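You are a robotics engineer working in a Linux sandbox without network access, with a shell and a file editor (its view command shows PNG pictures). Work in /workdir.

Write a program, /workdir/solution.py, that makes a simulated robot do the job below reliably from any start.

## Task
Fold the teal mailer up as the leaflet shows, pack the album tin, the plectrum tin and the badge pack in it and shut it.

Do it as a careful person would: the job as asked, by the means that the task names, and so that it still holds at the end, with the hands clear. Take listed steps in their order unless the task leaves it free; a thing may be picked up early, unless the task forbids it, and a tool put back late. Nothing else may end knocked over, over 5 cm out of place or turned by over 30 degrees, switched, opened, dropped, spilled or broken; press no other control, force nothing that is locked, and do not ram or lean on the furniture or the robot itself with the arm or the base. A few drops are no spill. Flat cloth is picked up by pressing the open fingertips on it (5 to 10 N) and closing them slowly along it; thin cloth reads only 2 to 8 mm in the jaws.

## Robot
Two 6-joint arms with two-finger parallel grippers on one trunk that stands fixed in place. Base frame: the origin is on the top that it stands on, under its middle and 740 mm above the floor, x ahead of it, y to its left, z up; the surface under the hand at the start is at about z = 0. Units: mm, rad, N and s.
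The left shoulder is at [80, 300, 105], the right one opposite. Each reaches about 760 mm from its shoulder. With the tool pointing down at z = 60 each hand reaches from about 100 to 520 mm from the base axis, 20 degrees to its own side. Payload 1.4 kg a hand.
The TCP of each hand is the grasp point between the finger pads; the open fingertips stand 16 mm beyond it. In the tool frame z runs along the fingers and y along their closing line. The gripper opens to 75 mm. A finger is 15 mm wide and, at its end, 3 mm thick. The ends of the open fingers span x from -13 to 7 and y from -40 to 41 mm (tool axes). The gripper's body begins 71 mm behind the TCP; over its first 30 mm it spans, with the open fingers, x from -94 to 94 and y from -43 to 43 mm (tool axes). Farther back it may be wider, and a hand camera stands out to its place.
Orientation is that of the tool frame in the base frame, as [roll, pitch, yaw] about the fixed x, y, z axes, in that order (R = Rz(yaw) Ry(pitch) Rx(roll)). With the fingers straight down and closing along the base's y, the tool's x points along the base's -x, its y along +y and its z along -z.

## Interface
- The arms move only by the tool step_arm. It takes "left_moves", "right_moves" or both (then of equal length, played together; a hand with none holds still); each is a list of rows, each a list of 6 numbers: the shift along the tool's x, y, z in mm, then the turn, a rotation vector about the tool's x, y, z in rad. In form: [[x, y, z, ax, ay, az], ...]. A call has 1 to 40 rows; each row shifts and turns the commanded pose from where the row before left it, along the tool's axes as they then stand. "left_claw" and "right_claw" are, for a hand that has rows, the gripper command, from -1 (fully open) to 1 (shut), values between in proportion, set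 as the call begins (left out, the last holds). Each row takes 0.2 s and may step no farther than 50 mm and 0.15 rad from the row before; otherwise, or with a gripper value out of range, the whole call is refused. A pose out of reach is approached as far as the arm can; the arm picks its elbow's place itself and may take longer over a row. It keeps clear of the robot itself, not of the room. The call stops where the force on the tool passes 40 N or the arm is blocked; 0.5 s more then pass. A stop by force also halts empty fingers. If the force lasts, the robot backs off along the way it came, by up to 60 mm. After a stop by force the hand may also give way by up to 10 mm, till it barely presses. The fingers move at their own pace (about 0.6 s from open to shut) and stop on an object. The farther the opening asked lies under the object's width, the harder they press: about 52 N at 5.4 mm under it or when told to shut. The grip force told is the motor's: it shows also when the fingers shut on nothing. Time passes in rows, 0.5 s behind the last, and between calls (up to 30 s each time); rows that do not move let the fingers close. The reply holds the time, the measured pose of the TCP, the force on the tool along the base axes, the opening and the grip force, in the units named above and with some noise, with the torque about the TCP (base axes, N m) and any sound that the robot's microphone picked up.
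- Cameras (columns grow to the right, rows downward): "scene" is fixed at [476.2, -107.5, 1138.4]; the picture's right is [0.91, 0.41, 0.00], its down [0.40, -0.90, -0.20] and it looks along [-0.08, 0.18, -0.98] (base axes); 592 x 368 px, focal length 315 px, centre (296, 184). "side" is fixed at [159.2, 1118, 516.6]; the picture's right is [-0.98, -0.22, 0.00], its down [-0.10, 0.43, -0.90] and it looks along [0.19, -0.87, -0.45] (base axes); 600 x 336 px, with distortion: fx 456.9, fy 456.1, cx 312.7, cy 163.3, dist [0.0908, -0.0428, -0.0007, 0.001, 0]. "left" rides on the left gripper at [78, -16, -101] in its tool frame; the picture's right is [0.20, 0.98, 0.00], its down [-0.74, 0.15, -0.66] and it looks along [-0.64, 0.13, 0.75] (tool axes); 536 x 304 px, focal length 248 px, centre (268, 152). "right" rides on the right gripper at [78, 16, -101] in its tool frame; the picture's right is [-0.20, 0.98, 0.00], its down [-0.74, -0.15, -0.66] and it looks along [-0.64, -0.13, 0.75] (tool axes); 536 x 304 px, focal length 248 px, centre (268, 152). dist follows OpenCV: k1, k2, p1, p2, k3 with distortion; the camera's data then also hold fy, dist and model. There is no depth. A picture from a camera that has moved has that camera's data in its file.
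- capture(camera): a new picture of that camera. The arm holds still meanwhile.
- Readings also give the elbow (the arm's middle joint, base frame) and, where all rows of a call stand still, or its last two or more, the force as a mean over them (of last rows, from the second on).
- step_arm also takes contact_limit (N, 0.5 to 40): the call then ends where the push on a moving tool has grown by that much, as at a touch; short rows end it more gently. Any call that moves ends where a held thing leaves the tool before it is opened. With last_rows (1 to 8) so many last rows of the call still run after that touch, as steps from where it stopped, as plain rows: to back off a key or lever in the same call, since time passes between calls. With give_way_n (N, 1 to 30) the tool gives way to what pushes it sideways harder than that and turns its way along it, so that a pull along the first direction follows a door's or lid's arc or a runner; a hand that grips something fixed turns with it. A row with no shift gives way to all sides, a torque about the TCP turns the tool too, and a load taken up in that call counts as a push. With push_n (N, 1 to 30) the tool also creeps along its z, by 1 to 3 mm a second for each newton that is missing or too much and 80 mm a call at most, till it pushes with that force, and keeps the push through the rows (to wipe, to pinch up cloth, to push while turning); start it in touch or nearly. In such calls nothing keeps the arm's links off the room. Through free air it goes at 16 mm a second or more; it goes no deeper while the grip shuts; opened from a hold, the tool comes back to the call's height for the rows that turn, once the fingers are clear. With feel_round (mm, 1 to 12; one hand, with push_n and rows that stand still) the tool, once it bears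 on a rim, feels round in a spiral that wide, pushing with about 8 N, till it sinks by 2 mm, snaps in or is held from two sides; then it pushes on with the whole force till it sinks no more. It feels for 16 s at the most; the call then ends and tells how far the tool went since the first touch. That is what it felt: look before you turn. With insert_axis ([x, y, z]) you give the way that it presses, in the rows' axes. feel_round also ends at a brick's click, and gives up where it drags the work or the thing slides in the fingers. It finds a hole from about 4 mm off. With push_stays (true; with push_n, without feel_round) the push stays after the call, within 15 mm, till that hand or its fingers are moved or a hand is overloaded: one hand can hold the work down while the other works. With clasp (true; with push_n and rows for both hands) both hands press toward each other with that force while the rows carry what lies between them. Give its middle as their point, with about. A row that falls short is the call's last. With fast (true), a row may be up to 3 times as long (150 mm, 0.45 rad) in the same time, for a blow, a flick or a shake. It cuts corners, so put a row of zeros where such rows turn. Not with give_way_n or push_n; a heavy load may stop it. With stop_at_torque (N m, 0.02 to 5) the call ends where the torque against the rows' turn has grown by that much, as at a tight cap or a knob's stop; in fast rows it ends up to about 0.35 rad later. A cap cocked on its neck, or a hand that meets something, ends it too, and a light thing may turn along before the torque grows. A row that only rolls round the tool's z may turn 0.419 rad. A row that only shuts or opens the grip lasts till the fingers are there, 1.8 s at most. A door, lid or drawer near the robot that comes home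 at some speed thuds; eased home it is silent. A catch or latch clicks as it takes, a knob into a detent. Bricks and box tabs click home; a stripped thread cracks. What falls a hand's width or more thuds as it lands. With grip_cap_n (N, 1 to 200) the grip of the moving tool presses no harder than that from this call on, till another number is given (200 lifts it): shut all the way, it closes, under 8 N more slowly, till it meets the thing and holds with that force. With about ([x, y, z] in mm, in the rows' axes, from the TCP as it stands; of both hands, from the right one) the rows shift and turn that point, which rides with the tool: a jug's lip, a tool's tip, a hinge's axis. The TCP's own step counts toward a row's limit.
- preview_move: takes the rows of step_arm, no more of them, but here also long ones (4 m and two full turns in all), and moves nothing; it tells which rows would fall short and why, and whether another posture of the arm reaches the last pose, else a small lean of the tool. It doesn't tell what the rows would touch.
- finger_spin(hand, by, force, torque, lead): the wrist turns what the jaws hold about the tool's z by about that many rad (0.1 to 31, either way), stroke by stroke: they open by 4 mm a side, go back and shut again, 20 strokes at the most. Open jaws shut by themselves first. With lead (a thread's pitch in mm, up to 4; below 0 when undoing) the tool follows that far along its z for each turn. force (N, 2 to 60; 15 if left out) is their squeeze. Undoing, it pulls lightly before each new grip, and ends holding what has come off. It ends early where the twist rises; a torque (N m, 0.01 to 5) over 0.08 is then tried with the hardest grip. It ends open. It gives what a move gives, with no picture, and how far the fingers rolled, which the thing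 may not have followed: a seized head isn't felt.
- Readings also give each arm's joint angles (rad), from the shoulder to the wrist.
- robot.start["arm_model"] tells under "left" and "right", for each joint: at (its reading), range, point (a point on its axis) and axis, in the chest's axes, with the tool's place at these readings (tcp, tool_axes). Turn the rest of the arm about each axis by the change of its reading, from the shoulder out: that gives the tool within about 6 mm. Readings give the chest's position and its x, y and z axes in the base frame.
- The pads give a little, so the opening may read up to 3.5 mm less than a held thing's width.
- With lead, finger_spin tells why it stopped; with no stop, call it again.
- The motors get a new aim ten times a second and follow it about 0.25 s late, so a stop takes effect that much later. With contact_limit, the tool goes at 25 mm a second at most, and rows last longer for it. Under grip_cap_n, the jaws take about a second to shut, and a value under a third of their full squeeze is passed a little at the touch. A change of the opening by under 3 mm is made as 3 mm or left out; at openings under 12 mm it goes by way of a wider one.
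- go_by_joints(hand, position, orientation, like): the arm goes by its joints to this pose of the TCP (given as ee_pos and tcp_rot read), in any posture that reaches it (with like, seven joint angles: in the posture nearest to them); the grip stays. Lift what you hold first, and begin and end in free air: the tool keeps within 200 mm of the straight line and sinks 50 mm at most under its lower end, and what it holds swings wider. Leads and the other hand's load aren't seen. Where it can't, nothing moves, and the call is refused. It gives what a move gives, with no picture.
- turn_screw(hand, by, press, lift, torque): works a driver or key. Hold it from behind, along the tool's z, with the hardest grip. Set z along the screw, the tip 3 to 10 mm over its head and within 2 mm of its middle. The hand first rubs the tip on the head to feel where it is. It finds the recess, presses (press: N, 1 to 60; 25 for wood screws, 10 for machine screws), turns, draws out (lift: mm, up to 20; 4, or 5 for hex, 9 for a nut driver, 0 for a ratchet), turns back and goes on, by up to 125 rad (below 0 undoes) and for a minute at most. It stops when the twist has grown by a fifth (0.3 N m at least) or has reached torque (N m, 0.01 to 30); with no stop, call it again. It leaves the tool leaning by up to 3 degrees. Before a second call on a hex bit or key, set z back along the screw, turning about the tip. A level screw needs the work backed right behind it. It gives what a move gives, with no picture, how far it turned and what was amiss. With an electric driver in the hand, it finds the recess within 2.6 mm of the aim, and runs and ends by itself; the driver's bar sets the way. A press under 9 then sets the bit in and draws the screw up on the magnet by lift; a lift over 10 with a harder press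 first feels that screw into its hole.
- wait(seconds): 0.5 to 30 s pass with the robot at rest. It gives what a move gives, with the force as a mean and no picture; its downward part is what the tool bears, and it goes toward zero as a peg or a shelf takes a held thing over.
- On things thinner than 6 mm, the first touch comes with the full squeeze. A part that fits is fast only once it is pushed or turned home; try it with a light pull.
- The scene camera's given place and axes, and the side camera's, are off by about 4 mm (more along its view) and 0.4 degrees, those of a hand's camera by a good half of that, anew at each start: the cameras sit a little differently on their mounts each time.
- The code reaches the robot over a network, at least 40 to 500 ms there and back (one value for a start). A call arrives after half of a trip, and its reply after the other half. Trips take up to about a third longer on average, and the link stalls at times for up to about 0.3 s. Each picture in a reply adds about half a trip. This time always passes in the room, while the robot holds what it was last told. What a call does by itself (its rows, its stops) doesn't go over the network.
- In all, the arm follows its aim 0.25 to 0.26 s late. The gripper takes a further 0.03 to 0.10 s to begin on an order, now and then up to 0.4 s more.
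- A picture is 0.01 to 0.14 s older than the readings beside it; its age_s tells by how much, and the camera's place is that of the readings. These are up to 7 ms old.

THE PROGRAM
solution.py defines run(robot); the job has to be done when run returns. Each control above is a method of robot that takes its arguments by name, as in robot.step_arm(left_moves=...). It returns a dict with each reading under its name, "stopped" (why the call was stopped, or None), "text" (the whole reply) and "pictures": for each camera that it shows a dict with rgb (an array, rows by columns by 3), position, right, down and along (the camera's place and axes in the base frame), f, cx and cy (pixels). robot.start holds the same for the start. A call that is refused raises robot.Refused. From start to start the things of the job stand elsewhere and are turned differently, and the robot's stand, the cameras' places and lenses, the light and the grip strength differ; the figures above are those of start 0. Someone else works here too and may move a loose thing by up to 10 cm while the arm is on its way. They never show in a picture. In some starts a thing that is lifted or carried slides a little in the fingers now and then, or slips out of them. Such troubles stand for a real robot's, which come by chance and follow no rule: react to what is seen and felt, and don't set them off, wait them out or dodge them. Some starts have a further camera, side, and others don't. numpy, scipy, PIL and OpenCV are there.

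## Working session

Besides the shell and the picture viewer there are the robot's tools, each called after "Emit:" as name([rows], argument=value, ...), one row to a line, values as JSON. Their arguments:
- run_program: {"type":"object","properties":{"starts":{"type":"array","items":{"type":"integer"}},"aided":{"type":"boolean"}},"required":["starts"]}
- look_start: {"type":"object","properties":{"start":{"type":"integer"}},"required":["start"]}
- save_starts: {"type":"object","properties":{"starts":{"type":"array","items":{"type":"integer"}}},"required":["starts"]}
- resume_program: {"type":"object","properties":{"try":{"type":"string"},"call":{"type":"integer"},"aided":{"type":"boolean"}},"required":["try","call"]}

Start 0 reads:
t: 0.0
left_ee_pos: [400.0, 294.7, 113.5]
left_tcp_rot: [-3.129, 0.0, -3.138]
left_wrist_force: [-0.4, 0.4, 0.5]
left_wrist_torque: [0.0, 0.01, 0.01]
left_gripper_width: 75.0
left_gripper_force: 0.1
left_joint angles: [0.009, 0.438, 0.0, 1.333, 1.37, 1.559, 0.012]
left_elbow: [192.0, 299.1, 344.2]
right_ee_pos: [398.0, -295.0, 120.9]
right_tcp_rot: [3.131, -0.023, 3.14]
right_wrist_force: [0.5, 0.3, 0.2]
right_wrist_torque: [-0.01, -0.02, 0.02]
right_gripper_width: 75.0
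right_gripper_force: 0.0
right_joint angles: [0.009, 0.456, 0.0, 1.283, 1.426, 1.56, 0.01]
right_elbow: [196.0, -298.9, 341.9]
chest position: [-0.0, -0.1, 105.0]
chest axes: [[1.0, 0.0, 0.0], [0.0, 1.0, 0.0], [0.0, 0.0, 1.0]]
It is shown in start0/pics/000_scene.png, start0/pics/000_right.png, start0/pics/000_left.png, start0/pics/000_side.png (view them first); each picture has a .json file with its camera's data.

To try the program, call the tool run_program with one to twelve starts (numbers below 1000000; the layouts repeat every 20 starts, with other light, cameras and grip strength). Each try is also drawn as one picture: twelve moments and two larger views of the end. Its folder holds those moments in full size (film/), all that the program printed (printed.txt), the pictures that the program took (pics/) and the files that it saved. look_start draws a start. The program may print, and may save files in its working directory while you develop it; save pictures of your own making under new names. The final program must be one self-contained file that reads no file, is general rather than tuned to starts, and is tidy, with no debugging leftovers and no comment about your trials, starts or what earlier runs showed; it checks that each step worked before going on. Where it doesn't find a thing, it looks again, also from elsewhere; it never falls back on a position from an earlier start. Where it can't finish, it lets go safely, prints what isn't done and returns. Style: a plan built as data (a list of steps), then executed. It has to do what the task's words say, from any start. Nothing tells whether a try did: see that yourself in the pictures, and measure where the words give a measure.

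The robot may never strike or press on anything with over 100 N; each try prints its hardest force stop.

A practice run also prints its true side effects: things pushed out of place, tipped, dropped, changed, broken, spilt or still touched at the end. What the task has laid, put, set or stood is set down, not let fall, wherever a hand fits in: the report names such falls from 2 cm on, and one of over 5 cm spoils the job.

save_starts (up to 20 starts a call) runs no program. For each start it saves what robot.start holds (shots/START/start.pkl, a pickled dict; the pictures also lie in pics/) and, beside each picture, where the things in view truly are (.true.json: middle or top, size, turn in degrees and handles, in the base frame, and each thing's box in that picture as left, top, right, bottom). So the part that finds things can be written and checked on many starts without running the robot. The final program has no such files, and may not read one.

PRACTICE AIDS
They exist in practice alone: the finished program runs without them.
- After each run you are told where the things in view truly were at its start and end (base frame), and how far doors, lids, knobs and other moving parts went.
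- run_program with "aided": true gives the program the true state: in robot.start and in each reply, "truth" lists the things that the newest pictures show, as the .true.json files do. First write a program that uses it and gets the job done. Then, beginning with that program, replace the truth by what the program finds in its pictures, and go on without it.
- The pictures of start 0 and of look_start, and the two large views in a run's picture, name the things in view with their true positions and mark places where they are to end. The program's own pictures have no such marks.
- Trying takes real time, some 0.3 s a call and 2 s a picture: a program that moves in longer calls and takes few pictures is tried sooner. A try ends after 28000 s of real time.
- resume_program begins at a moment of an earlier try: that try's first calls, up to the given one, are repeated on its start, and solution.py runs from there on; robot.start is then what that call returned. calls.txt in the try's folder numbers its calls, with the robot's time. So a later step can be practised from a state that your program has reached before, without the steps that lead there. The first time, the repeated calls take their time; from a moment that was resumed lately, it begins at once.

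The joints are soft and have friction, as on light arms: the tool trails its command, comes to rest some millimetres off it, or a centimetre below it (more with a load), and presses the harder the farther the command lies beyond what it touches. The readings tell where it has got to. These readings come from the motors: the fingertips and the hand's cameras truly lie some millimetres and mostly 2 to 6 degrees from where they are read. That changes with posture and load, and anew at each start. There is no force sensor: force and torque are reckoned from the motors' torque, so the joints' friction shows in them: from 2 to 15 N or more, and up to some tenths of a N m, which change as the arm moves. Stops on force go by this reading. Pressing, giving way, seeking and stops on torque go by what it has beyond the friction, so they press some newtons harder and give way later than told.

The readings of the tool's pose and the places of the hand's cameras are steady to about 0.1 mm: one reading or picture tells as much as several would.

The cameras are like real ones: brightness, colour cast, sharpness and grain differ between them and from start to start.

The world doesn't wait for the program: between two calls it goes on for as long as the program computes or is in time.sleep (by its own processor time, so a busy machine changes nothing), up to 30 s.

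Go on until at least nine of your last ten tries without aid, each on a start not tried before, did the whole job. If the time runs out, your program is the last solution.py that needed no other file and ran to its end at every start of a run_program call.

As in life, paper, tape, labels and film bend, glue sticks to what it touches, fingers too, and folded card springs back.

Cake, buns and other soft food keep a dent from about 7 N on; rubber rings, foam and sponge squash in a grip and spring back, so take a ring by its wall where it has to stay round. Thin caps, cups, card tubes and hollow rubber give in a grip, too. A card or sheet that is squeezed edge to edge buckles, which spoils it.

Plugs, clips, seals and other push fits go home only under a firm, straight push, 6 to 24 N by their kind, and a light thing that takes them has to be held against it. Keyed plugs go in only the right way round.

```bash
cd /workdir; ls -laR . | head -50; cat start0/pics/*.json | head -150; nproc; free -g; python3 -V
```

```text
.:
total 16
drwxr-xr-x  4 agent agent 4096 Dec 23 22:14 .
drwxr-xr-x 22 root  root  4096 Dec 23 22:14 ..
drwxr-xr-x  2 agent agent 4096 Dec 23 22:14 pics
drwxr-xr-x  3 agent agent 4096 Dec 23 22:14 start0

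./pics:
total 8
drwxr-xr-x 2 agent agent 4096 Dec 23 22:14 .
drwxr-xr-x 4 agent agent 4096 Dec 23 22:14 ..

./start0:
total 12
drwxr-xr-x 3 agent agent 4096 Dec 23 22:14 .
drwxr-xr-x 4 agent agent 4096 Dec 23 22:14 ..
drwxr-xr-x 2 agent agent 4096 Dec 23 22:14 pics

./start0/pics:
total 1020
drwxr-xr-x 2 agent agent   4096 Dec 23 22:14 .
drwxr-xr-x 3 agent agent   4096 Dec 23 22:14 ..
-rw-r--r-- 1 agent agent    192 Jan  1  1970 000_left.json
-rw-r--r-- 1 agent agent 184380 Jan  1  1970 000_left.png
-rw-r--r-- 1 agent agent    196 Jan  1  1970 000_right.json
-rw-r--r-- 1 agent agent 190950 Jan  1  1970 000_right.png
-rw-r--r-- 1 agent agent    196 Jan  1  1970 000_scene.json
-rw-r--r-- 1 agent agent 355349 Jan  1  1970 000_scene.png
-rw-r--r-- 1 agent agent    275 Jan  1  1970 000_side.json
-rw-r--r-- 1 agent agent 280657 Jan  1  1970 000_side.png
{"position": [321.7, 280.4, 214.8], "right": [-0.2067, 0.9783, -0.01], "down": [0.738, 0.1626, 0.6549], "along": [0.6423, 0.128, -0.7557], "f": 248.3, "cx": 268.0, "cy": 152.0, "age_s": 0.038}{"position": [322.8, -279.3, 222.9], "right": [0.2041, 0.979, 0.0064], "down": [0.7533, -0.1613, 0.6377], "along": [0.6253, -0.1253, -0.7703], "f": 248.3, "cx": 268.0, "cy": 152.0, "age_s": 0.021}{"position": [476.2, -107.5, 1138.4], "right": [0.9143, 0.4051, 0.0], "down": [0.3972, -0.8965, -0.1963], "along": [-0.0795, 0.1794, -0.9805], "f": 314.8, "cx": 296.0, "cy": 184.0, "age_s": 0.109}{"position": [159.2, 1118.0, 516.6], "right": [-0.9764, -0.2162, 0.0], "down": [-0.0963, 0.4349, -0.8953], "along": [0.1936, -0.8741, -0.4454], "f": 456.9, "cx": 312.7, "cy": 163.3, "fy": 456.1, "dist": [0.0908, -0.0428, -0.0007, 0.001, 0], "model": "radial", "age_s": 0.078}2
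               total        used        free      shared  buff/cache   available
Mem:               3           0           3           0           0           3
Swap:              0           0           0
Python 3.13.15
```

View /workdir/start0/pics/000_scene.png

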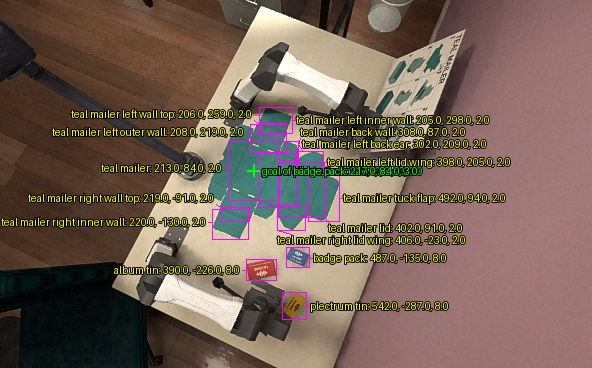

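View /workdir/start0/pics/000_right.png

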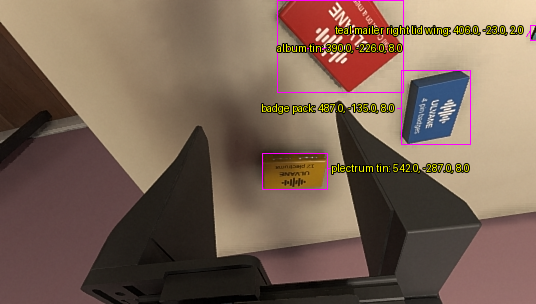

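View /workdir/start0/pics/000_left.png

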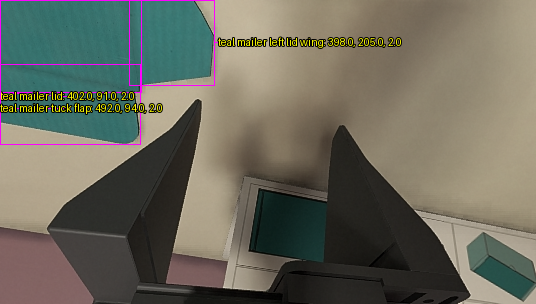

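View /workdir/start0/pics/000_side.png

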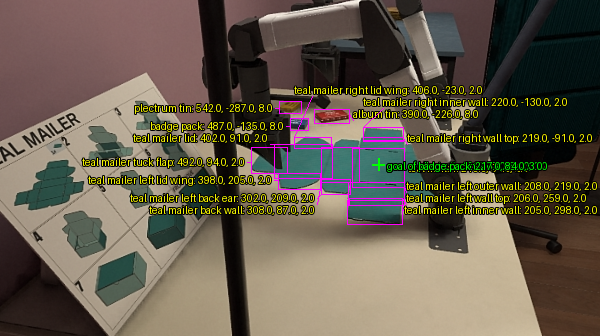

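Emit:
save_starts(starts=[0,1,2,3,4,5,6,7,8,9,10,11,12,13,14,15,16,17,18,19])

```text
shots/0: start.pkl, pics/000_scene.true.json, pics/000_right.true.json, pics/000_left.true.json, pics/000_side.true.json
shots/1: start.pkl, pics/000_scene.true.json, pics/000_right.true.json, pics/000_left.true.json, pics/000_side.true.json
shots/2: start.pkl, pics/000_scene.true.json, pics/000_right.true.json, pics/000_left.true.json, pics/000_side.true.json
shots/3: start.pkl, pics/000_scene.true.json, pics/000_right.true.json, pics/000_left.true.json, pics/000_side.true.json
shots/4: start.pkl, pics/000_scene.true.json, pics/000_right.true.json, pics/000_left.true.json, pics/000_side.true.json
shots/5: start.pkl, pics/000_scene.true.json, pics/000_right.true.json, pics/000_left.true.json, pics/000_side.true.json
shots/6: start.pkl, pics/000_scene.true.json, pics/000_right.true.json, pics/000_left.true.json, pics/000_side.true.json
shots/7: start.pkl, pics/000_scene.true.json, pics/000_right.true.json, pics/000_left.true.json, pics/000_side.true.json
shots/8: start.pkl, pics/000_scene.true.json, pics/000_right.true.json, pics/000_left.true.json, pics/000_side.true.json
shots/9: start.pkl, pics/000_scene.true.json, pics/000_right.true.json, pics/000_left.true.json, pics/000_side.true.json
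shots/10: start.pkl, pics/000_scene.true.json, pics/000_right.true.json, pics/000_left.true.json, pics/000_side.true.json
shots/11: start.pkl, pics/000_scene.true.json, pics/000_right.true.json, pics/000_left.true.json, pics/000_side.true.json
shots/12: start.pkl, pics/000_scene.true.json, pics/000_right.true.json, pics/000_left.true.json, pics/000_side.true.json
shots/13: start.pkl, pics/000_scene.true.json, pics/000_right.true.json, pics/000_left.true.json, pics/000_side.true.json
shots/14: start.pkl, pics/000_scene.true.json, pics/000_right.true.json, pics/000_left.true.json, pics/000_side.true.json
shots/15: start.pkl, pics/000_scene.true.json, pics/000_right.true.json, pics/000_left.true.json, pics/000_side.true.json
shots/16: start.pkl, pics/000_scene.true.json, pics/000_right.true.json, pics/000_left.true.json, pics/000_side.true.json
shots/17: start.pkl, pics/000_scene.true.json, pics/000_right.true.json, pics/000_left.true.json, pics/000_side.true.json
shots/18: start.pkl, pics/000_scene.true.json, pics/000_right.true.json, pics/000_left.true.json, pics/000_side.true.json
shots/19: start.pkl, pics/000_scene.true.json, pics/000_right.true.json, pics/000_left.true.json, pics/000_side.true.json
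```

```bash
cd /workdir; ls shots/0 shots/0/pics; cat shots/0/pics/000_scene.true.json; echo; python3 -c "
import pickle
d=pickle.load(open('shots/0/start.pkl','rb'))
for k,v in d.items():
    if k=='pictures':
        for c,p in v.items(): print(c,{a:(b.shape if hasattr(b,'shape') and b.ndim==3 else b) for a,b in p.items()})
    else: print(k,v)
"
```

```text
shots/0:
pics
start.pkl

shots/0/pics:
000_left.json
000_left.png
000_left.true.json
000_right.json
000_right.png
000_right.true.json
000_scene.json
000_scene.png
000_scene.true.json
000_side.json
000_side.png
000_side.true.json
{"time_s": 0.0, "things": [{"name": "teal mailer", "centre": [213.0, 84.0, 2.0], "size": [196.0, 118.0, 3.0], "yaw": -88.0, "tilt": 0, "foot_top_z": [0.0, 3.0], "box": [228, 141, 279, 200]}, {"name": "album tin", "centre": [390.0, -226.0, 8.0], "size": [95.0, 56.0, 16.0], "yaw": -145.0, "tilt": 0, "foot_top_z": [0.0, 16.0], "box": [246, 259, 276, 280]}, {"name": "teal mailer inside", "top": [217.0, 84.0, 3.0], "size": [152.0, 91.0], "yaw": -88.0}, {"name": "plectrum tin", "centre": [542.0, -287.0, 8.0], "size": [75.0, 48.0, 16.0], "yaw": -101.0, "tilt": 0, "foot_top_z": [0.0, 16.0], "box": [282, 292, 306, 319]}, {"name": "badge pack", "centre": [487.0, -135.0, 8.0], "size": [70.0, 45.0, 16.0], "yaw": 1.0, "tilt": 0, "foot_top_z": [0.0, 16.0], "box": [286, 247, 309, 267]}, {"name": "teal mailer left lid wing", "centre": [398.0, 205.0, 2.0], "handles": [[408.0, 234.0, 2.0]], "moves": "turns", "axis": [1.0, 0.04, 0.0], "pivot": [397.0, 178.0, 2.0], "now": 0.0, "shut_open": [90.0, 0.0], "box": [297, 151, 323, 172]}, {"name": "teal mailer left back ear", "centre": [302.0, 209.0, 2.0], "handles": [[298.0, 229.0, 2.0]], "moves": "turns", "axis": [1.0, 0.04, 0.0], "pivot": [305.0, 182.0, 2.0], "now":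 0.0, "shut_open": [90.0, 0.0], "box": [279, 141, 298, 160]}, {"name": "teal mailer left inner wall", "centre": [205.0, 298.0, 2.0], "handles": [[204.0, 326.0, 2.0]], "moves": "turns", "axis": [1.0, 0.04, 0.0], "pivot": [206.0, 262.0, 2.0], "now": 0.0, "shut_open": [90.0, 0.0], "box": [259, 107, 292, 133]}, {"name": "teal mailer left wall top", "centre": [206.0, 259.0, 2.0], "moves": "turns", "axis": [1.0, 0.04, 0.0], "pivot": [206.0, 255.0, 2.0], "now": 0.0, "shut_open": [90.0, 0.0], "box": [258, 123, 286, 134]}, {"name": "teal mailer lid", "centre": [402.0, 91.0, 2.0], "moves": "turns", "axis": [0.04, -1.0, 0.0], "pivot": [344.0, 89.0, 2.0], "now": -0.0, "shut_open": [90.0, 0.0], "box": [278, 162, 324, 217]}, {"name": "teal mailer left outer wall", "centre": [208.0, 219.0, 2.0], "moves": "turns", "axis": [1.0, 0.04, 0.0], "pivot": [209.0, 182.0, 2.0], "now": -0.0, "shut_open": [90.0, 0.0], "box": [250, 124, 286, 152]}, {"name": "teal mailer tuck flap", "centre": [492.0, 94.0, 2.0], "handles": [[517.0, 95.0, 2.0]], "moves": "turns", "axis": [0.04, -1.0, 0.0], "pivot": [459.0, 93.0, 2.0], "now": -0.0, "shut_open": [90.0, 0.0], "box": [308, 174, 339, 221]}, {"name": "teal mailer back wall", "centre": [308.0, 87.0, 2.0], "moves": "turns", "axis": [0.04, -1.0, 0.0], "pivot": [272.0, 86.0, 2.0], "now": -0.0, "shut_open": [90.0, 0.0], "box": [258, 153, 296, 207]}, {"name": "teal mailer right inner wall", "centre": [220.0, -130.0, 2.0], "handles": [[221.0, -158.0, 2.0]], "moves": "turns", "axis": [-1.0, -0.04, 0.0], "pivot": [219.0, -94.0, 2.0], "now": 0.0, "shut_open": [90.0, 0.0], "box": [212, 209, 248, 239]}, {"name": "teal mailer right lid wing", "centre": [406.0, -23.0, 2.0], "handles": [[418.0, -52.0, 2.0]], "moves": "turns", "axis": [-1.0, -0.04, 0.0], "pivot": [403.0,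 4.0, 2.0], "now": 0.0, "shut_open": [90.0, 0.0], "box": [277, 205, 305, 230]}, {"name": "teal mailer right wall top", "centre": [219.0, -91.0, 2.0], "moves": "turns", "axis": [-1.0, -0.04, 0.0], "pivot": [219.0, -87.0, 2.0], "now": 0.0, "shut_open": [90.0, 0.0], "box": [220, 207, 249, 221]}]}
stopped None
text t: 0.0
left_ee_pos: [400.0, 294.7, 113.5]
left_tcp_rot: [-3.129, 0.0, -3.138]
left_wrist_force: [-0.4, 0.4, 0.5]
left_wrist_torque: [0.0, 0.01, 0.01]
left_gripper_width: 75.0
left_gripper_force: 0.1
left_joint angles: [0.009, 0.438, 0.0, 1.333, 1.37, 1.559, 0.012]
left_elbow: [192.0, 299.1, 344.2]
right_ee_pos: [398.0, -295.0, 120.9]
right_tcp_rot: [3.131, -0.023, 3.14]
right_wrist_force: [0.5, 0.3, 0.2]
right_wrist_torque: [-0.01, -0.02, 0.02]
right_gripper_width: 75.0
right_gripper_force: 0.0
right_joint angles: [0.009, 0.456, 0.0, 1.283, 1.426, 1.56, 0.01]
right_elbow: [196.0, -298.9, 341.9]
chest position: [-0.0, -0.1, 105.0]
chest axes: [[1.0, 0.0, 0.0], [0.0, 1.0, 0.0], [0.0, 0.0, 1.0]]
t 0.0
left_ee_pos [400.0, 294.7, 113.5]
left_tcp_rot [-3.129, 0.0, -3.138]
left_wrist_force [-0.4, 0.4, 0.5]
left_wrist_torque [0.0, 0.01, 0.01]
left_gripper_width 75.0
left_gripper_force 0.1
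left_joint angles [0.009, 0.438, 0.0, 1.333, 1.37, 1.559, 0.012]
left_elbow [192.0, 299.1, 344.2]
right_ee_pos [398.0, -295.0, 120.9]
right_tcp_rot [3.131, -0.023, 3.14]
right_wrist_force [0.5, 0.3, 0.2]
right_wrist_torque [-0.01, -0.02, 0.02]
right_gripper_width 75.0
right_gripper_force 0.0
right_joint angles [0.009, 0.456, 0.0, 1.283, 1.426, 1.56, 0.01]
right_elbow [196.0, -298.9, 341.9]
chest position [-0.0, -0.1, 105.0]
chest axes [[1.0, 0.0, 0.0], [0.0, 1.0, 0.0], [0.0, 0.0, 1.0]]
scene {'position': array([ 476.2, -107.5, 1138.4]), 'right': array([0.9143, 0.4051, 0.    ]), 'down': array([ 0.3972, -0.8965, -0.1963]), 'along': array([-0.0795,  0.1794, -0.9805]), 'f': 314.8, 'cx': 296.0, 'cy': 184.0, 'age_s': 0.109, 'rgb': (368, 592, 3)}
right {'position': array([ 322.8, -279.3,  222.9]), 'right': array([0.2041, 0.979 , 0.0064]), 'down': array([ 0.7533, -0.1613,  0.6377]), 'along': array([ 0.6253, -0.1253, -0.7703]), 'f': 248.3, 'cx': 268.0, 'cy': 152.0, 'age_s': 0.021, 'rgb': (304, 536, 3)}
left {'position': array([321.7, 280.4, 214.8]), 'right': array([-0.2067,  0.9783, -0.01  ]), 'down': array([0.738 , 0.1626, 0.6549]), 'along': array([ 0.6423,  0.128 , -0.7557]), 'f': 248.3, 'cx': 268.0, 'cy': 152.0, 'age_s': 0.038, 'rgb': (304, 536, 3)}
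side {'position': array([ 159.2, 1118. ,  516.6]), 'right': array([-0.9764, -0.2162,  0.    ]), 'down': array([-0.0963,  0.4349, -0.8953]), 'along': array([ 0.1936, -0.8741, -0.4454]), 'f': 456.9, 'cx': 312.7, 'cy': 163.3, 'fy': 456.1, 'dist': array([ 0.0908, -0.0428, -0.0007,  0.001 ,  0.    ]), 'model': 'radial', 'age_s': 0.078, 'rgb': (336, 600, 3)}
arm_model {'left': {'at': [0.00803, 0.43843, 0.0, 1.33413, 1.36939, 1.55875, 0.01222], 'range': [[-2.58309, 3.01942], [-1.53589, 2.05949], [0.0, 0.0], [0.03491, 3.05433], [-1.53589, 1.53589], [0.03491, 3.10669], [-2.05949, 2.05949]], 'point': [[60.0, 300.0, -40.9], [80.0, 299.8, 0.0], [80.0, 299.8, 0.0], [192.1, 298.9, 239.1], [444.1, 296.9, 248.8], [483.6, 296.6, 174.7], [444.1, 296.5, 139.5]], 'axis': [[0.0, 0.0, -1.0], [0.008, 1.0, 0.0], [0.0, 0.0, 0.0], [0.008, 1.0, 0.0], [0.008, 1.0, 0.0], [1.0, -0.008, -0.0003], [0.0004, 0.012, 0.9999]], 'slides': [False, False, False, False, False, False, False], 'tcp': [400.0, 294.7, 8.5], 'tool_axes': [[-1.0, -0.0043, 0.0005], [-0.0043, 0.9999, -0.012], [-0.0004, -0.012, -0.9999]]}, 'right': {'at': [0.00925, 0.45553, 0.0, 1.28369, 1.42593, 1.56102, 0.0103], 'range': [[-2.58309, 3.01942], [-1.53589, 2.05949], [0.0, 0.0], [0.03491, 3.05433], [-1.53589, 1.53589], [0.03491, 3.10669], [-2.05949, 2.05949]], 'point': [[60.0, -300.0, -40.9], [80.0, -299.8, 0.0], [80.0, -299.8, 0.0], [196.1, -298.7, 237.1], [447.7, -296.4, 255.2], [485.5, -296.0, 180.3], [445.1, -296.1, 146.0]], 'axis': [[0.0, 0.0, 1.0], [-0.0093, 1.0, 0.0], [0.0, 0.0, 0.0], [-0.0093, 1.0, 0.0], [-0.0093, 1.0, 0.0], [-0.9997, -0.0093, 0.0234], [-0.0235, 0.0096, -0.9997]], 'slides': [False, False, False, False, False, False, False], 'tcp': [398.1, -294.8, 16.0], 'tool_axes': [[-0.9997, 0.001, 0.0235], [0.0012, 1.0, 0.0096],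 [-0.0235, 0.0096, -0.9997]]}}
```

```bash
cd /workdir; mkdir -p tmp; cat > tools.py <<'E'
import pickle, json, numpy as np, cv2
from PIL import Image
def load(s): return pickle.load(open(f'/workdir/shots/{s}/start.pkl','rb'))
def truth(s,c='scene'): return json.load(open(f'/workdir/shots/{s}/pics/000_{c}.true.json'))['things']
def up(a,k): return cv2.resize(a,None,fx=k,fy=k,interpolation=cv2.INTER_CUBIC)
def save(a,n): Image.fromarray(a).save(n)
def grid(ims,n):
    h=max(i.shape[0] for i in ims); w=max(i.shape[1] for i in ims)
    ims=[np.pad(i,((0,h-i.shape[0]),(0,w-i.shape[1]),(0,0))) for i in ims]
    while len(ims)%n: ims.append(np.zeros_like(ims[0]))
    return np.vstack([np.hstack(ims[i:i+n]) for i in range(0,len(ims),n)])
E
python3 -c "
from tools import *
d=load(0)
save(up(d['pictures']['scene']['rgb'][20:340,130:480],4),'tmp/a.png')
save(up(d['pictures']['side']['rgb'][60:336,0:480],3),'tmp/b.png')
save(grid([load(s)['pictures']['scene']['rgb'] for s in range(12)],3),'tmp/c.png')
"
```

```text
(no output)
```

View /workdir/tmp/a.png

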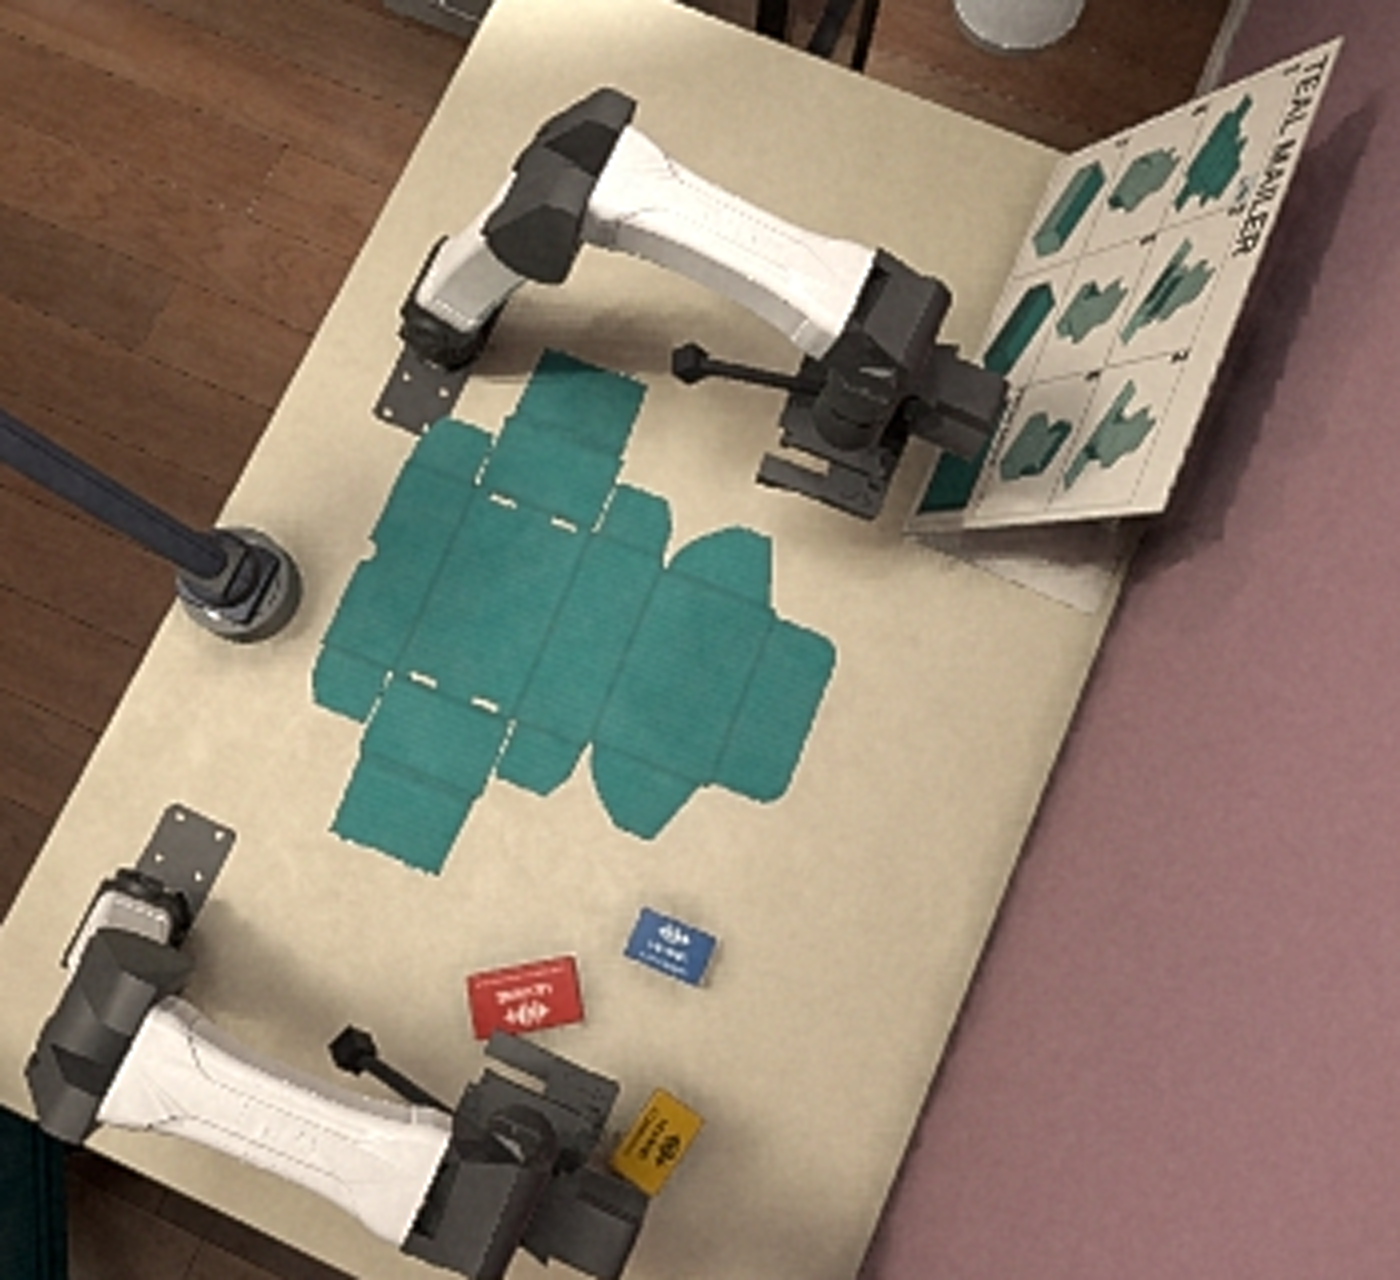

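View /workdir/tmp/b.png

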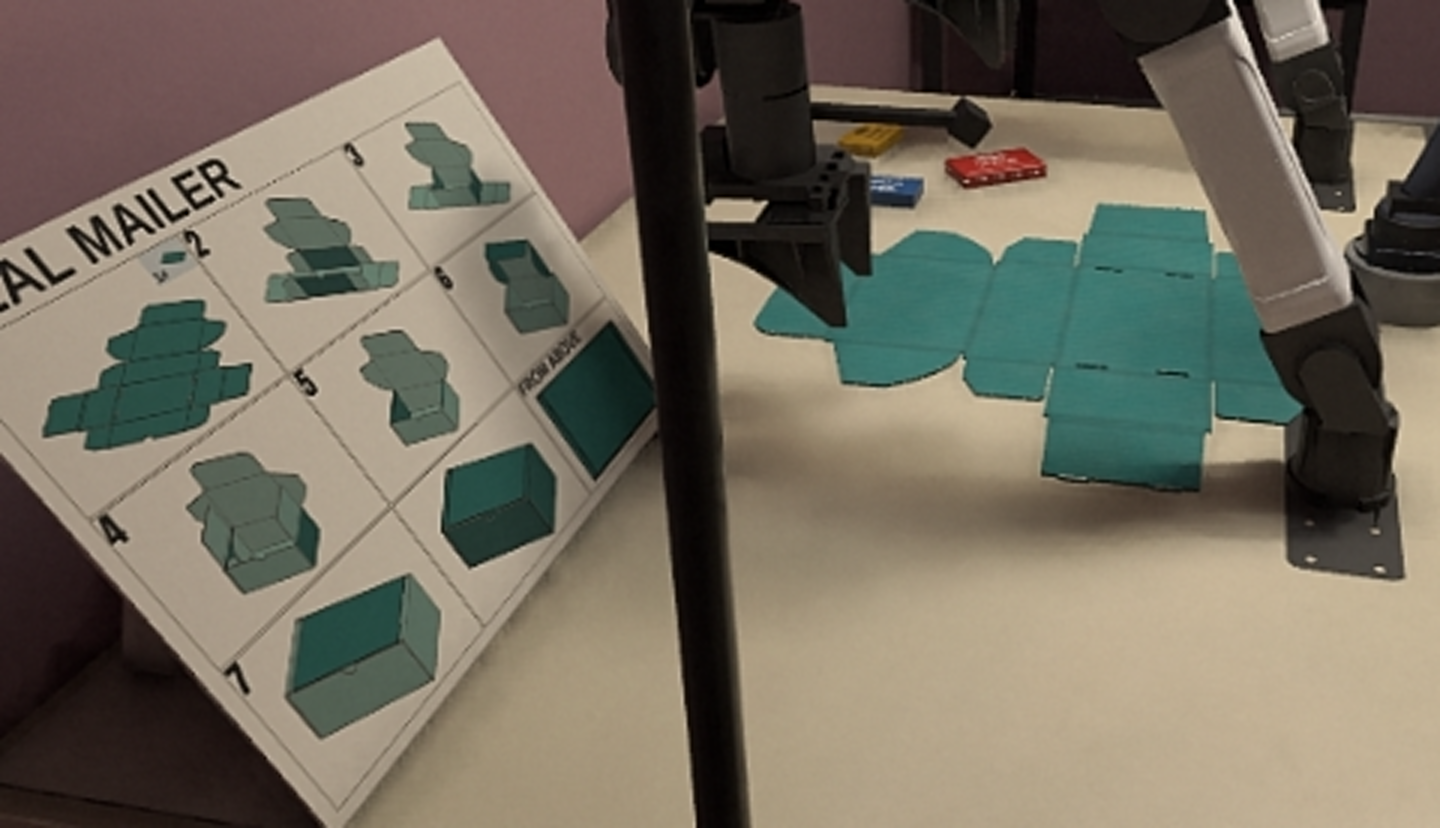

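View /workdir/tmp/c.png

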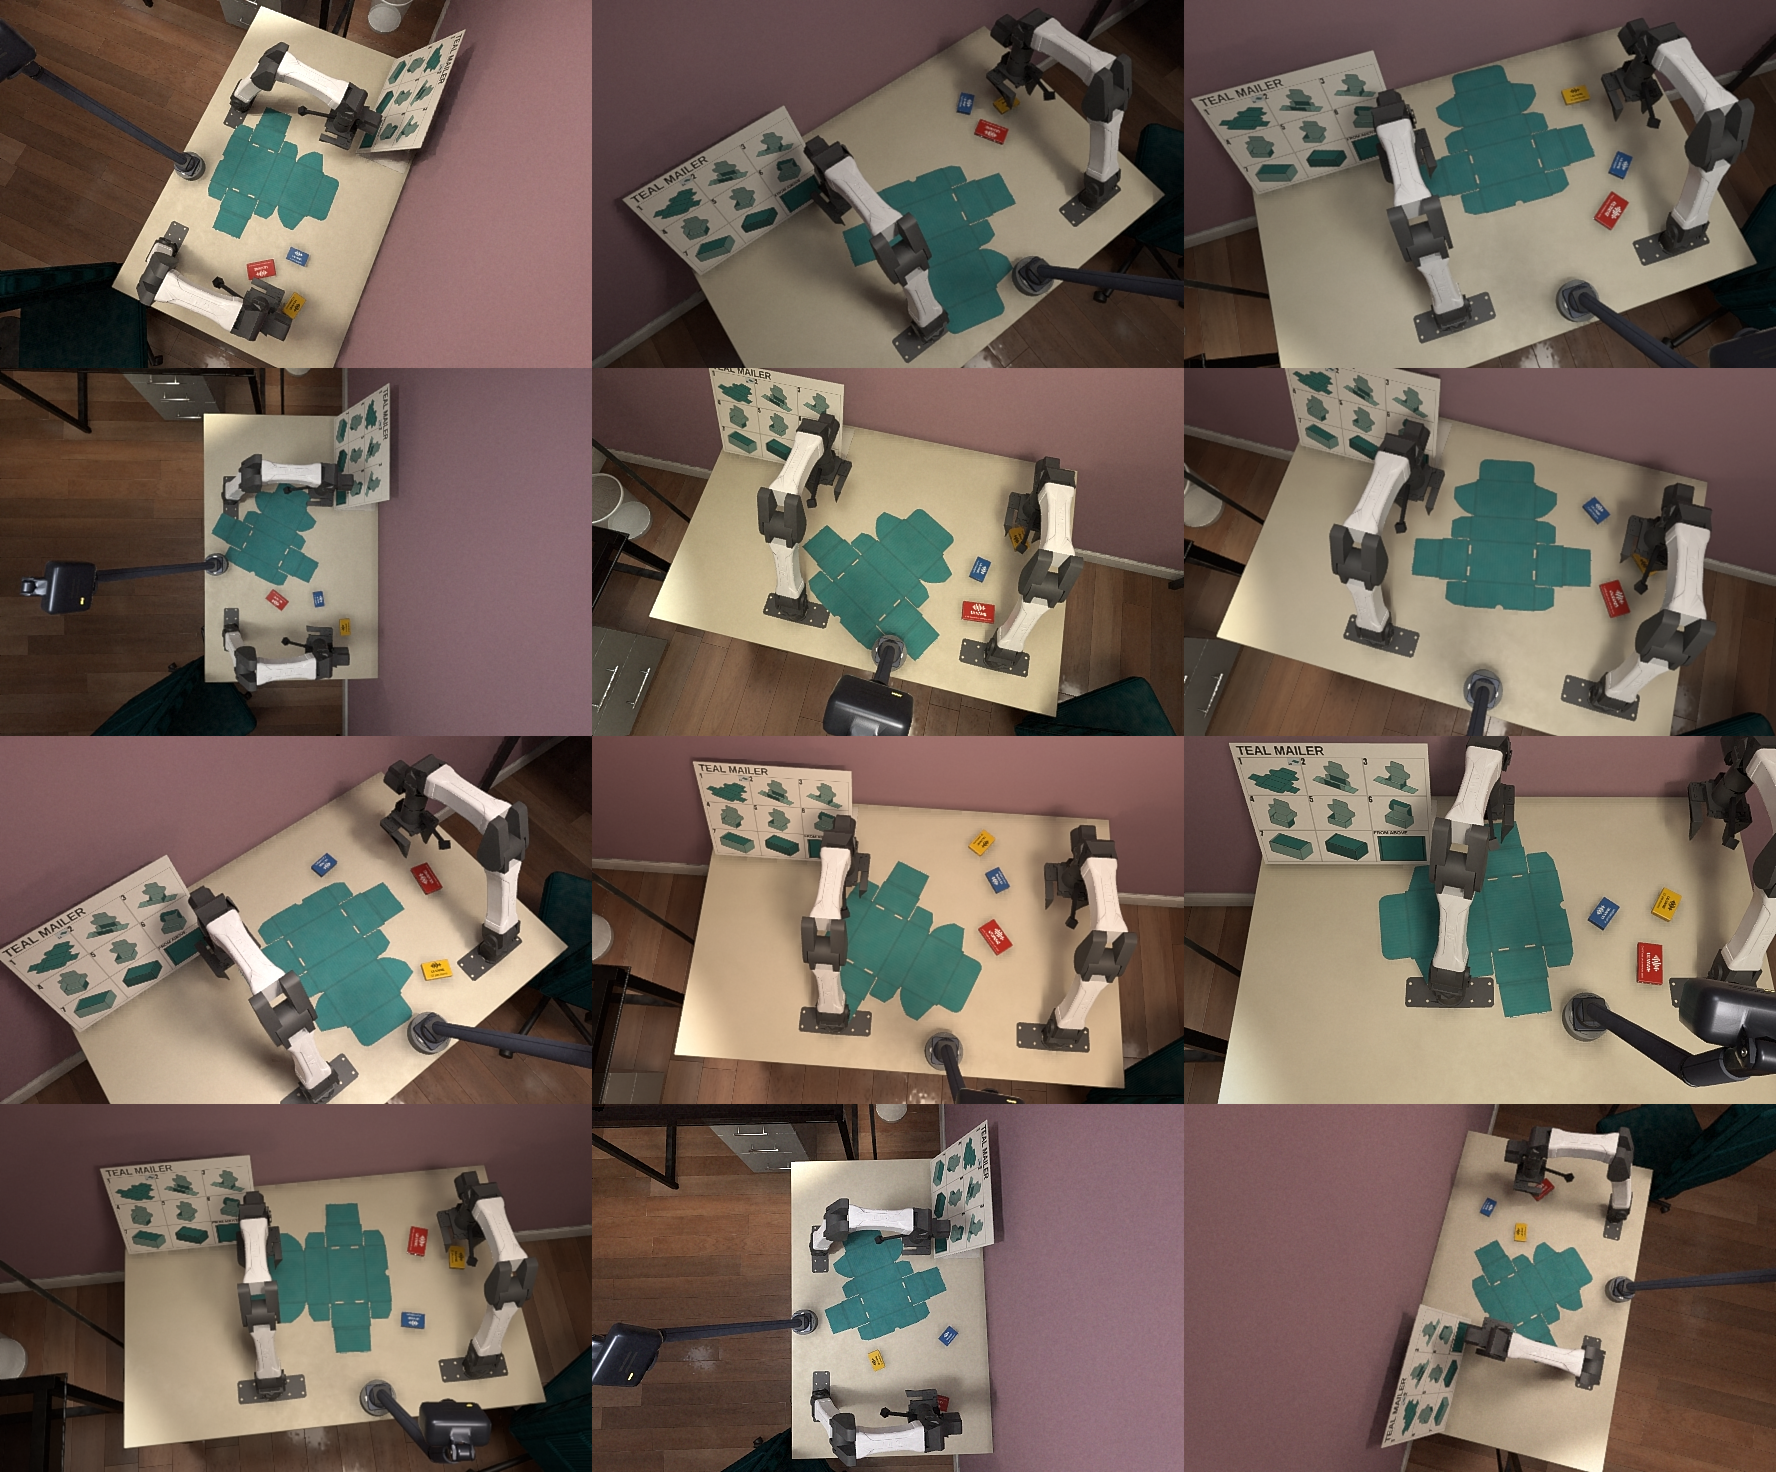

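```bash
cd /workdir; python3 -c "
from tools import *
import os
for s in range(20):
    T={}
    for c in ['scene','left','right','side']:
        if os.path.exists(f'shots/{s}/pics/000_{c}.true.json'):
            for t in truth(s,c): T[t['name']]=t
    d=load(s)
    m=T.get('teal mailer')
    print(s,list(d['pictures']),'sc',d['pictures']['scene']['position'],d['pictures']['scene']['f'],d['pictures']['scene']['rgb'].shape, 'dist' in d['pictures']['scene'], d['pictures']['left']['f'],d['pictures']['left']['rgb'].shape)
    print('   ',m and (m['centre'],m['size'],m['yaw']), [ (n[:5],T[n]['centre'][:2],T[n]['size'],T[n]['yaw']) for n in ['album tin','plectrum tin','badge pack'] if n in T], d['chest position'], d['arm_model']['left']['point'][0],d['arm_model']['right']['point'][0])
"
python3 -c "
from tools import *
save(grid([load(s)['pictures']['scene']['rgb'] for s in range(12,20)],3),'tmp/c.png')
"
```

```text
0 ['scene', 'right', 'left', 'side'] sc [ 476.2 -107.5 1138.4] 314.8 (368, 592, 3) False 248.3 (304, 536, 3)
    ([213.0, 84.0, 2.0], [196.0, 118.0, 3.0], -88.0) [('album', [390.0, -226.0], [95.0, 56.0, 16.0], -145.0), ('plect', [542.0, -287.0], [75.0, 48.0, 16.0], -101.0), ('badge', [487.0, -135.0], [70.0, 45.0, 16.0], 1.0)] [-0.0, -0.1, 105.0] [60.0, 300.0, -40.9] [60.0, -300.0, -40.9]
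1 ['scene', 'right', 'left', 'side'] sc [  60.4  436.3 1150.8] 418.2 (368, 592, 3) False 248.3 (304, 536, 3)
    ([294.0, 111.0, 2.0], [196.0, 118.0, 3.0], 75.0) [('album', [399.0, -215.0], [95.0, 56.0, 16.0], 30.0), ('plect', [449.0, -325.0], [75.0, 48.0, 16.0], 87.0), ('badge', [525.0, -218.0], [70.0, 45.0, 16.0], 129.0)] [0.1, -0.2, 105.1] [60.0, 300.0, -40.9] [60.0, -300.0, -40.9]
2 ['scene', 'right', 'left', 'side'] sc [  10.5  261.1 1106.9] 423.5 (368, 592, 3) False 248.3 (304, 536, 3)
    ([416.0, 39.0, 2.0], [196.0, 118.0, 3.0], -93.0) [('album', [189.0, -181.0], [95.0, 56.0, 16.0], 125.0), ('plect', [548.0, -227.0], [75.0, 48.0, 16.0], -93.0), ('badge', [302.0, -261.0], [70.0, 45.0, 16.0], 136.0)] [-0.0, 0.0, 105.0] [60.0, 300.0, -40.9] [60.0, -300.0, -40.9]
3 ['scene', 'right', 'left', 'side'] sc [ 306.2   60.8 1186.1] 257.9 (368, 592, 3) False 248.3 (304, 536, 3)
    ([217.0, 71.0, 2.0], [196.0, 118.0, 3.0], -27.0) [('album', [269.0, -165.0], [95.0, 56.0, 16.0], 141.0), ('plect', [581.0, -293.0], [75.0, 48.0, 16.0], 93.0), ('badge', [459.0, -163.0], [70.0, 45.0, 16.0], -82.0)] [0.0, -0.1, 105.1] [60.0, 300.0, -40.9] [60.0, -300.0, -40.9]
4 ['scene', 'right', 'left', 'side'] sc [ -87.7  -13.1 1170.6] 387.0 (368, 592, 3) False 248.3 (304, 536, 3)
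    ([173.0, 106.0, 2.0], [196.0, 118.0, 3.0], -122.0) [('album', [178.0, -232.0], [95.0, 56.0, 16.0], -84.0), ('plect', [440.0, -322.0], [75.0, 48.0, 16.0], 26.0), ('badge', [312.0, -217.0], [70.0, 45.0, 16.0], 167.0)] [0.0, 0.0, 104.9] [60.0, 300.0, -40.9] [60.0, -300.0, -40.9]
5 ['scene', 'right', 'left', 'side'] sc [  77.    27.8 1141. ] 416.2 (368, 592, 3) False 248.3 (304, 536, 3)
    ([342.0, 38.0, 2.0], [196.0, 118.0, 3.0], -79.0) [('album', [323.0, -285.0], [95.0, 56.0, 16.0], -149.0), ('plect', [446.0, -351.0], [75.0, 48.0, 16.0], 43.0), ('badge', [560.0, -186.0], [70.0, 45.0, 16.0], -127.0)] [0.1, -0.1, 104.8] [60.0, 300.0, -40.9] [60.0, -300.0, -40.9]
6 ['scene', 'right', 'left', 'side'] sc [  49.3  376.5 1126.8] 427.9 (368, 592, 3) False 248.3 (304, 536, 3)
    ([372.0, 46.0, 2.0], [196.0, 118.0, 3.0], 86.0) [('album', [336.0, -316.0], [95.0, 56.0, 16.0], -13.0), ('plect', [110.0, -139.0], [75.0, 48.0, 16.0], -116.0), ('badge', [555.0, -98.0], [70.0, 45.0, 16.0], 98.0)] [-0.0, 0.1, 105.1] [60.0, 300.0, -40.9] [60.0, -300.0, -40.9]
7 ['scene', 'right', 'left', 'side'] sc [ -61.7  144.9 1425.3] 505.5 (368, 592, 3) False 248.3 (304, 536, 3)
    ([304.0, 211.0, 2.0], [196.0, 118.0, 3.0], 156.0) [('album', [331.0, -138.0], [95.0, 56.0, 16.0], -143.0), ('plect', [627.0, -93.0], [75.0, 48.0, 16.0], 142.0), ('badge', [508.0, -142.0], [70.0, 45.0, 16.0], 30.0)] [-0.2, -0.0, 105.1] [60.0, 300.0, -40.9] [60.0, -300.0, -40.9]
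8 ['scene', 'right', 'left', 'side'] sc [-210.3  241.4 1134.1] 505.5 (368, 592, 3) False 248.3 (304, 536, 3)
    ([257.0, 158.0, 2.0], [196.0, 118.0, 3.0], 8.0) [('album', [126.0, -158.0], [95.0, 56.0, 16.0], 173.0), ('plect', [274.0, -218.0], [75.0, 48.0, 16.0], 149.0), ('badge', [250.0, -64.0], [70.0, 45.0, 16.0], -37.0)] [-0.2, -0.1, 105.0] [60.0, 300.0, -40.9] [60.0, -300.0, -40.9]
9 ['scene', 'right', 'left', 'side'] sc [-151.7  247.3 1502.4] 505.5 (368, 592, 3) False 248.3 (304, 536, 3)
    ([393.0, 31.0, 2.0], [196.0, 118.0, 3.0], -4.0) [('album', [478.0, -208.0], [95.0, 56.0, 16.0], 162.0), ('plect', [409.0, -322.0], [75.0, 48.0, 16.0], 169.0), ('badge', [220.0, -146.0], [70.0, 45.0, 16.0], 78.0)] [0.1, 0.0, 104.9] [60.0, 300.0, -40.9] [60.0, -300.0, -40.9]
10 ['scene', 'right', 'left', 'side'] sc [ 334.9   41.2 1161.3] 282.3 (368, 592, 3) False 248.3 (304, 536, 3)
    ([328.0, 80.0, 2.0], [196.0, 118.0, 3.0], 20.0) [('album', [518.0, -331.0], [95.0, 56.0, 16.0], 165.0), ('plect', [285.0, -162.0], [75.0, 48.0, 16.0], 111.0), ('badge', [577.0, -73.0], [70.0, 45.0, 16.0], 48.0)] [0.1, 0.0, 105.0] [60.0, 300.0, -40.9] [60.0, -300.0, -40.9]
11 ['scene', 'right', 'left', 'side'] sc [ 480.9  279.9 1149.3] 294.0 (368, 592, 3) False 248.3 (304, 536, 3)
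    ([382.0, 129.0, 2.0], [196.0, 118.0, 3.0], 132.0) [('album', [376.0, -341.0], [95.0, 56.0, 16.0], -127.0), ('plect', [421.0, -141.0], [75.0, 48.0, 16.0], -82.0), ('badge', [574.0, -215.0], [70.0, 45.0, 16.0], 76.0)] [-0.1, 0.0, 105.0] [60.0, 300.0, -40.9] [60.0, -300.0, -40.9]
12 ['scene', 'right', 'left', 'side'] sc [ 202.8   -4.4 1165.2] 275.3 (368, 592, 3) False 248.3 (304, 536, 3)
    ([218.0, 58.0, 2.0], [196.0, 118.0, 3.0], -3.0) [('album', [245.0, -298.0], [95.0, 56.0, 16.0], -18.0), ('plect', [413.0, -234.0], [75.0, 48.0, 16.0], 92.0), ('badge', [429.0, -117.0], [70.0, 45.0, 16.0], 34.0)] [-0.1, 0.1, 105.1] [60.0, 300.0, -40.9] [60.0, -300.0, -40.9]
13 ['scene', 'right', 'left', 'side'] sc [ 311.    92.3 1198.6] 246.3 (368, 592, 3) False 248.3 (304, 536, 3)
    ([221.0, 106.0, 2.0], [196.0, 118.0, 3.0], -137.0) [('album', [172.0, -215.0], [95.0, 56.0, 16.0], 159.0), ('plect', [321.0, -294.0], [75.0, 48.0, 16.0], -130.0), ('badge', [573.0, -65.0], [70.0, 45.0, 16.0], 34.0)] [-0.0, -0.0, 105.0] [60.0, 300.0, -40.9] [60.0, -300.0, -40.9]
14 ['scene', 'right', 'left', 'side'] sc [-296.2 -152.4 1453.5] 505.5 (368, 592, 3) False 248.3 (304, 536, 3)
    ([185.0, 136.0, 2.0], [196.0, 118.0, 3.0], 175.0) [('album', [243.0, -288.0], [95.0, 56.0, 16.0], -178.0), ('plect', [354.0, -378.0], [75.0, 48.0, 16.0], 104.0), ('badge', [346.0, -175.0], [70.0, 45.0, 16.0], -4.0)] [-0.2, 0.0, 105.0] [60.0, 300.0, -40.9] [60.0, -300.0, -40.9]
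15 ['scene', 'right', 'left', 'side'] sc [  35.5  252.4 1182.1] 451.2 (368, 592, 3) False 248.3 (304, 536, 3)
    ([346.0, 16.0, 2.0], [196.0, 118.0, 3.0], 37.0) [('album', [278.0, -255.0], [95.0, 56.0, 16.0], -164.0), ('plect', [376.0, -351.0], [75.0, 48.0, 16.0], 163.0), ('badge', [472.0, -194.0], [70.0, 45.0, 16.0], -41.0)] [-0.0, 0.0, 105.1] [60.0, 300.0, -40.9] [60.0, -300.0, -40.9]
16 ['scene', 'right', 'left', 'side'] sc [ 394.5   -4.  1168.1] 441.7 (368, 592, 3) False 248.3 (304, 536, 3)
    ([371.0, 120.0, 2.0], [196.0, 118.0, 3.0], 13.0) [('album', [261.0, -226.0], [95.0, 56.0, 16.0], 121.0), ('plect', [377.0, -272.0], [75.0, 48.0, 16.0], 107.0), ('badge', [506.0, -113.0], [70.0, 45.0, 16.0], 86.0)] [0.0, -0.1, 105.0] [60.0, 300.0, -40.9] [60.0, -300.0, -40.9]
17 ['scene', 'right', 'left', 'side'] sc [ 315.1  112.5 1170.1] 402.5 (368, 592, 3) False 248.3 (304, 536, 3)
    ([310.0, 102.0, 2.0], [196.0, 118.0, 3.0], -95.0) [('album', [199.0, -232.0], [95.0, 56.0, 16.0], -86.0), ('plect', [345.0, -228.0], [75.0, 48.0, 16.0], -33.0), ('badge', [492.0, -181.0], [70.0, 45.0, 16.0], -99.0)] [0.0, -0.2, 105.1] [60.0, 300.0, -40.9] [60.0, -300.0, -40.9]
18 ['scene', 'right', 'left', 'side'] sc [ 202.    34.8 1151.4] 294.4 (368, 592, 3) False 248.3 (304, 536, 3)
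    ([296.0, 179.0, 2.0], [196.0, 118.0, 3.0], 179.0) [('album', [244.0, -201.0], [95.0, 56.0, 16.0], -85.0), ('plect', [445.0, -129.0], [75.0, 48.0, 16.0], -108.0), ('badge', [585.0, -63.0], [70.0, 45.0, 16.0], 80.0)] [0.0, -0.2, 105.2] [60.0, 300.0, -40.9] [60.0, -300.0, -40.9]
19 ['scene', 'right', 'left', 'side'] sc [ 286.6   35.8 1172.4] 356.6 (368, 592, 3) False 248.3 (304, 536, 3)
    ([268.0, 130.0, 2.0], [196.0, 118.0, 3.0], -114.0) [('album', [531.0, -295.0], [95.0, 56.0, 16.0], -3.0), ('plect', [295.0, -163.0], [75.0, 48.0, 16.0], -131.0), ('badge', [494.0, -134.0], [70.0, 45.0, 16.0], -35.0)] [-0.0, 0.1, 105.0] [60.0, 300.0, -40.9] [60.0, -300.0, -40.9]
```

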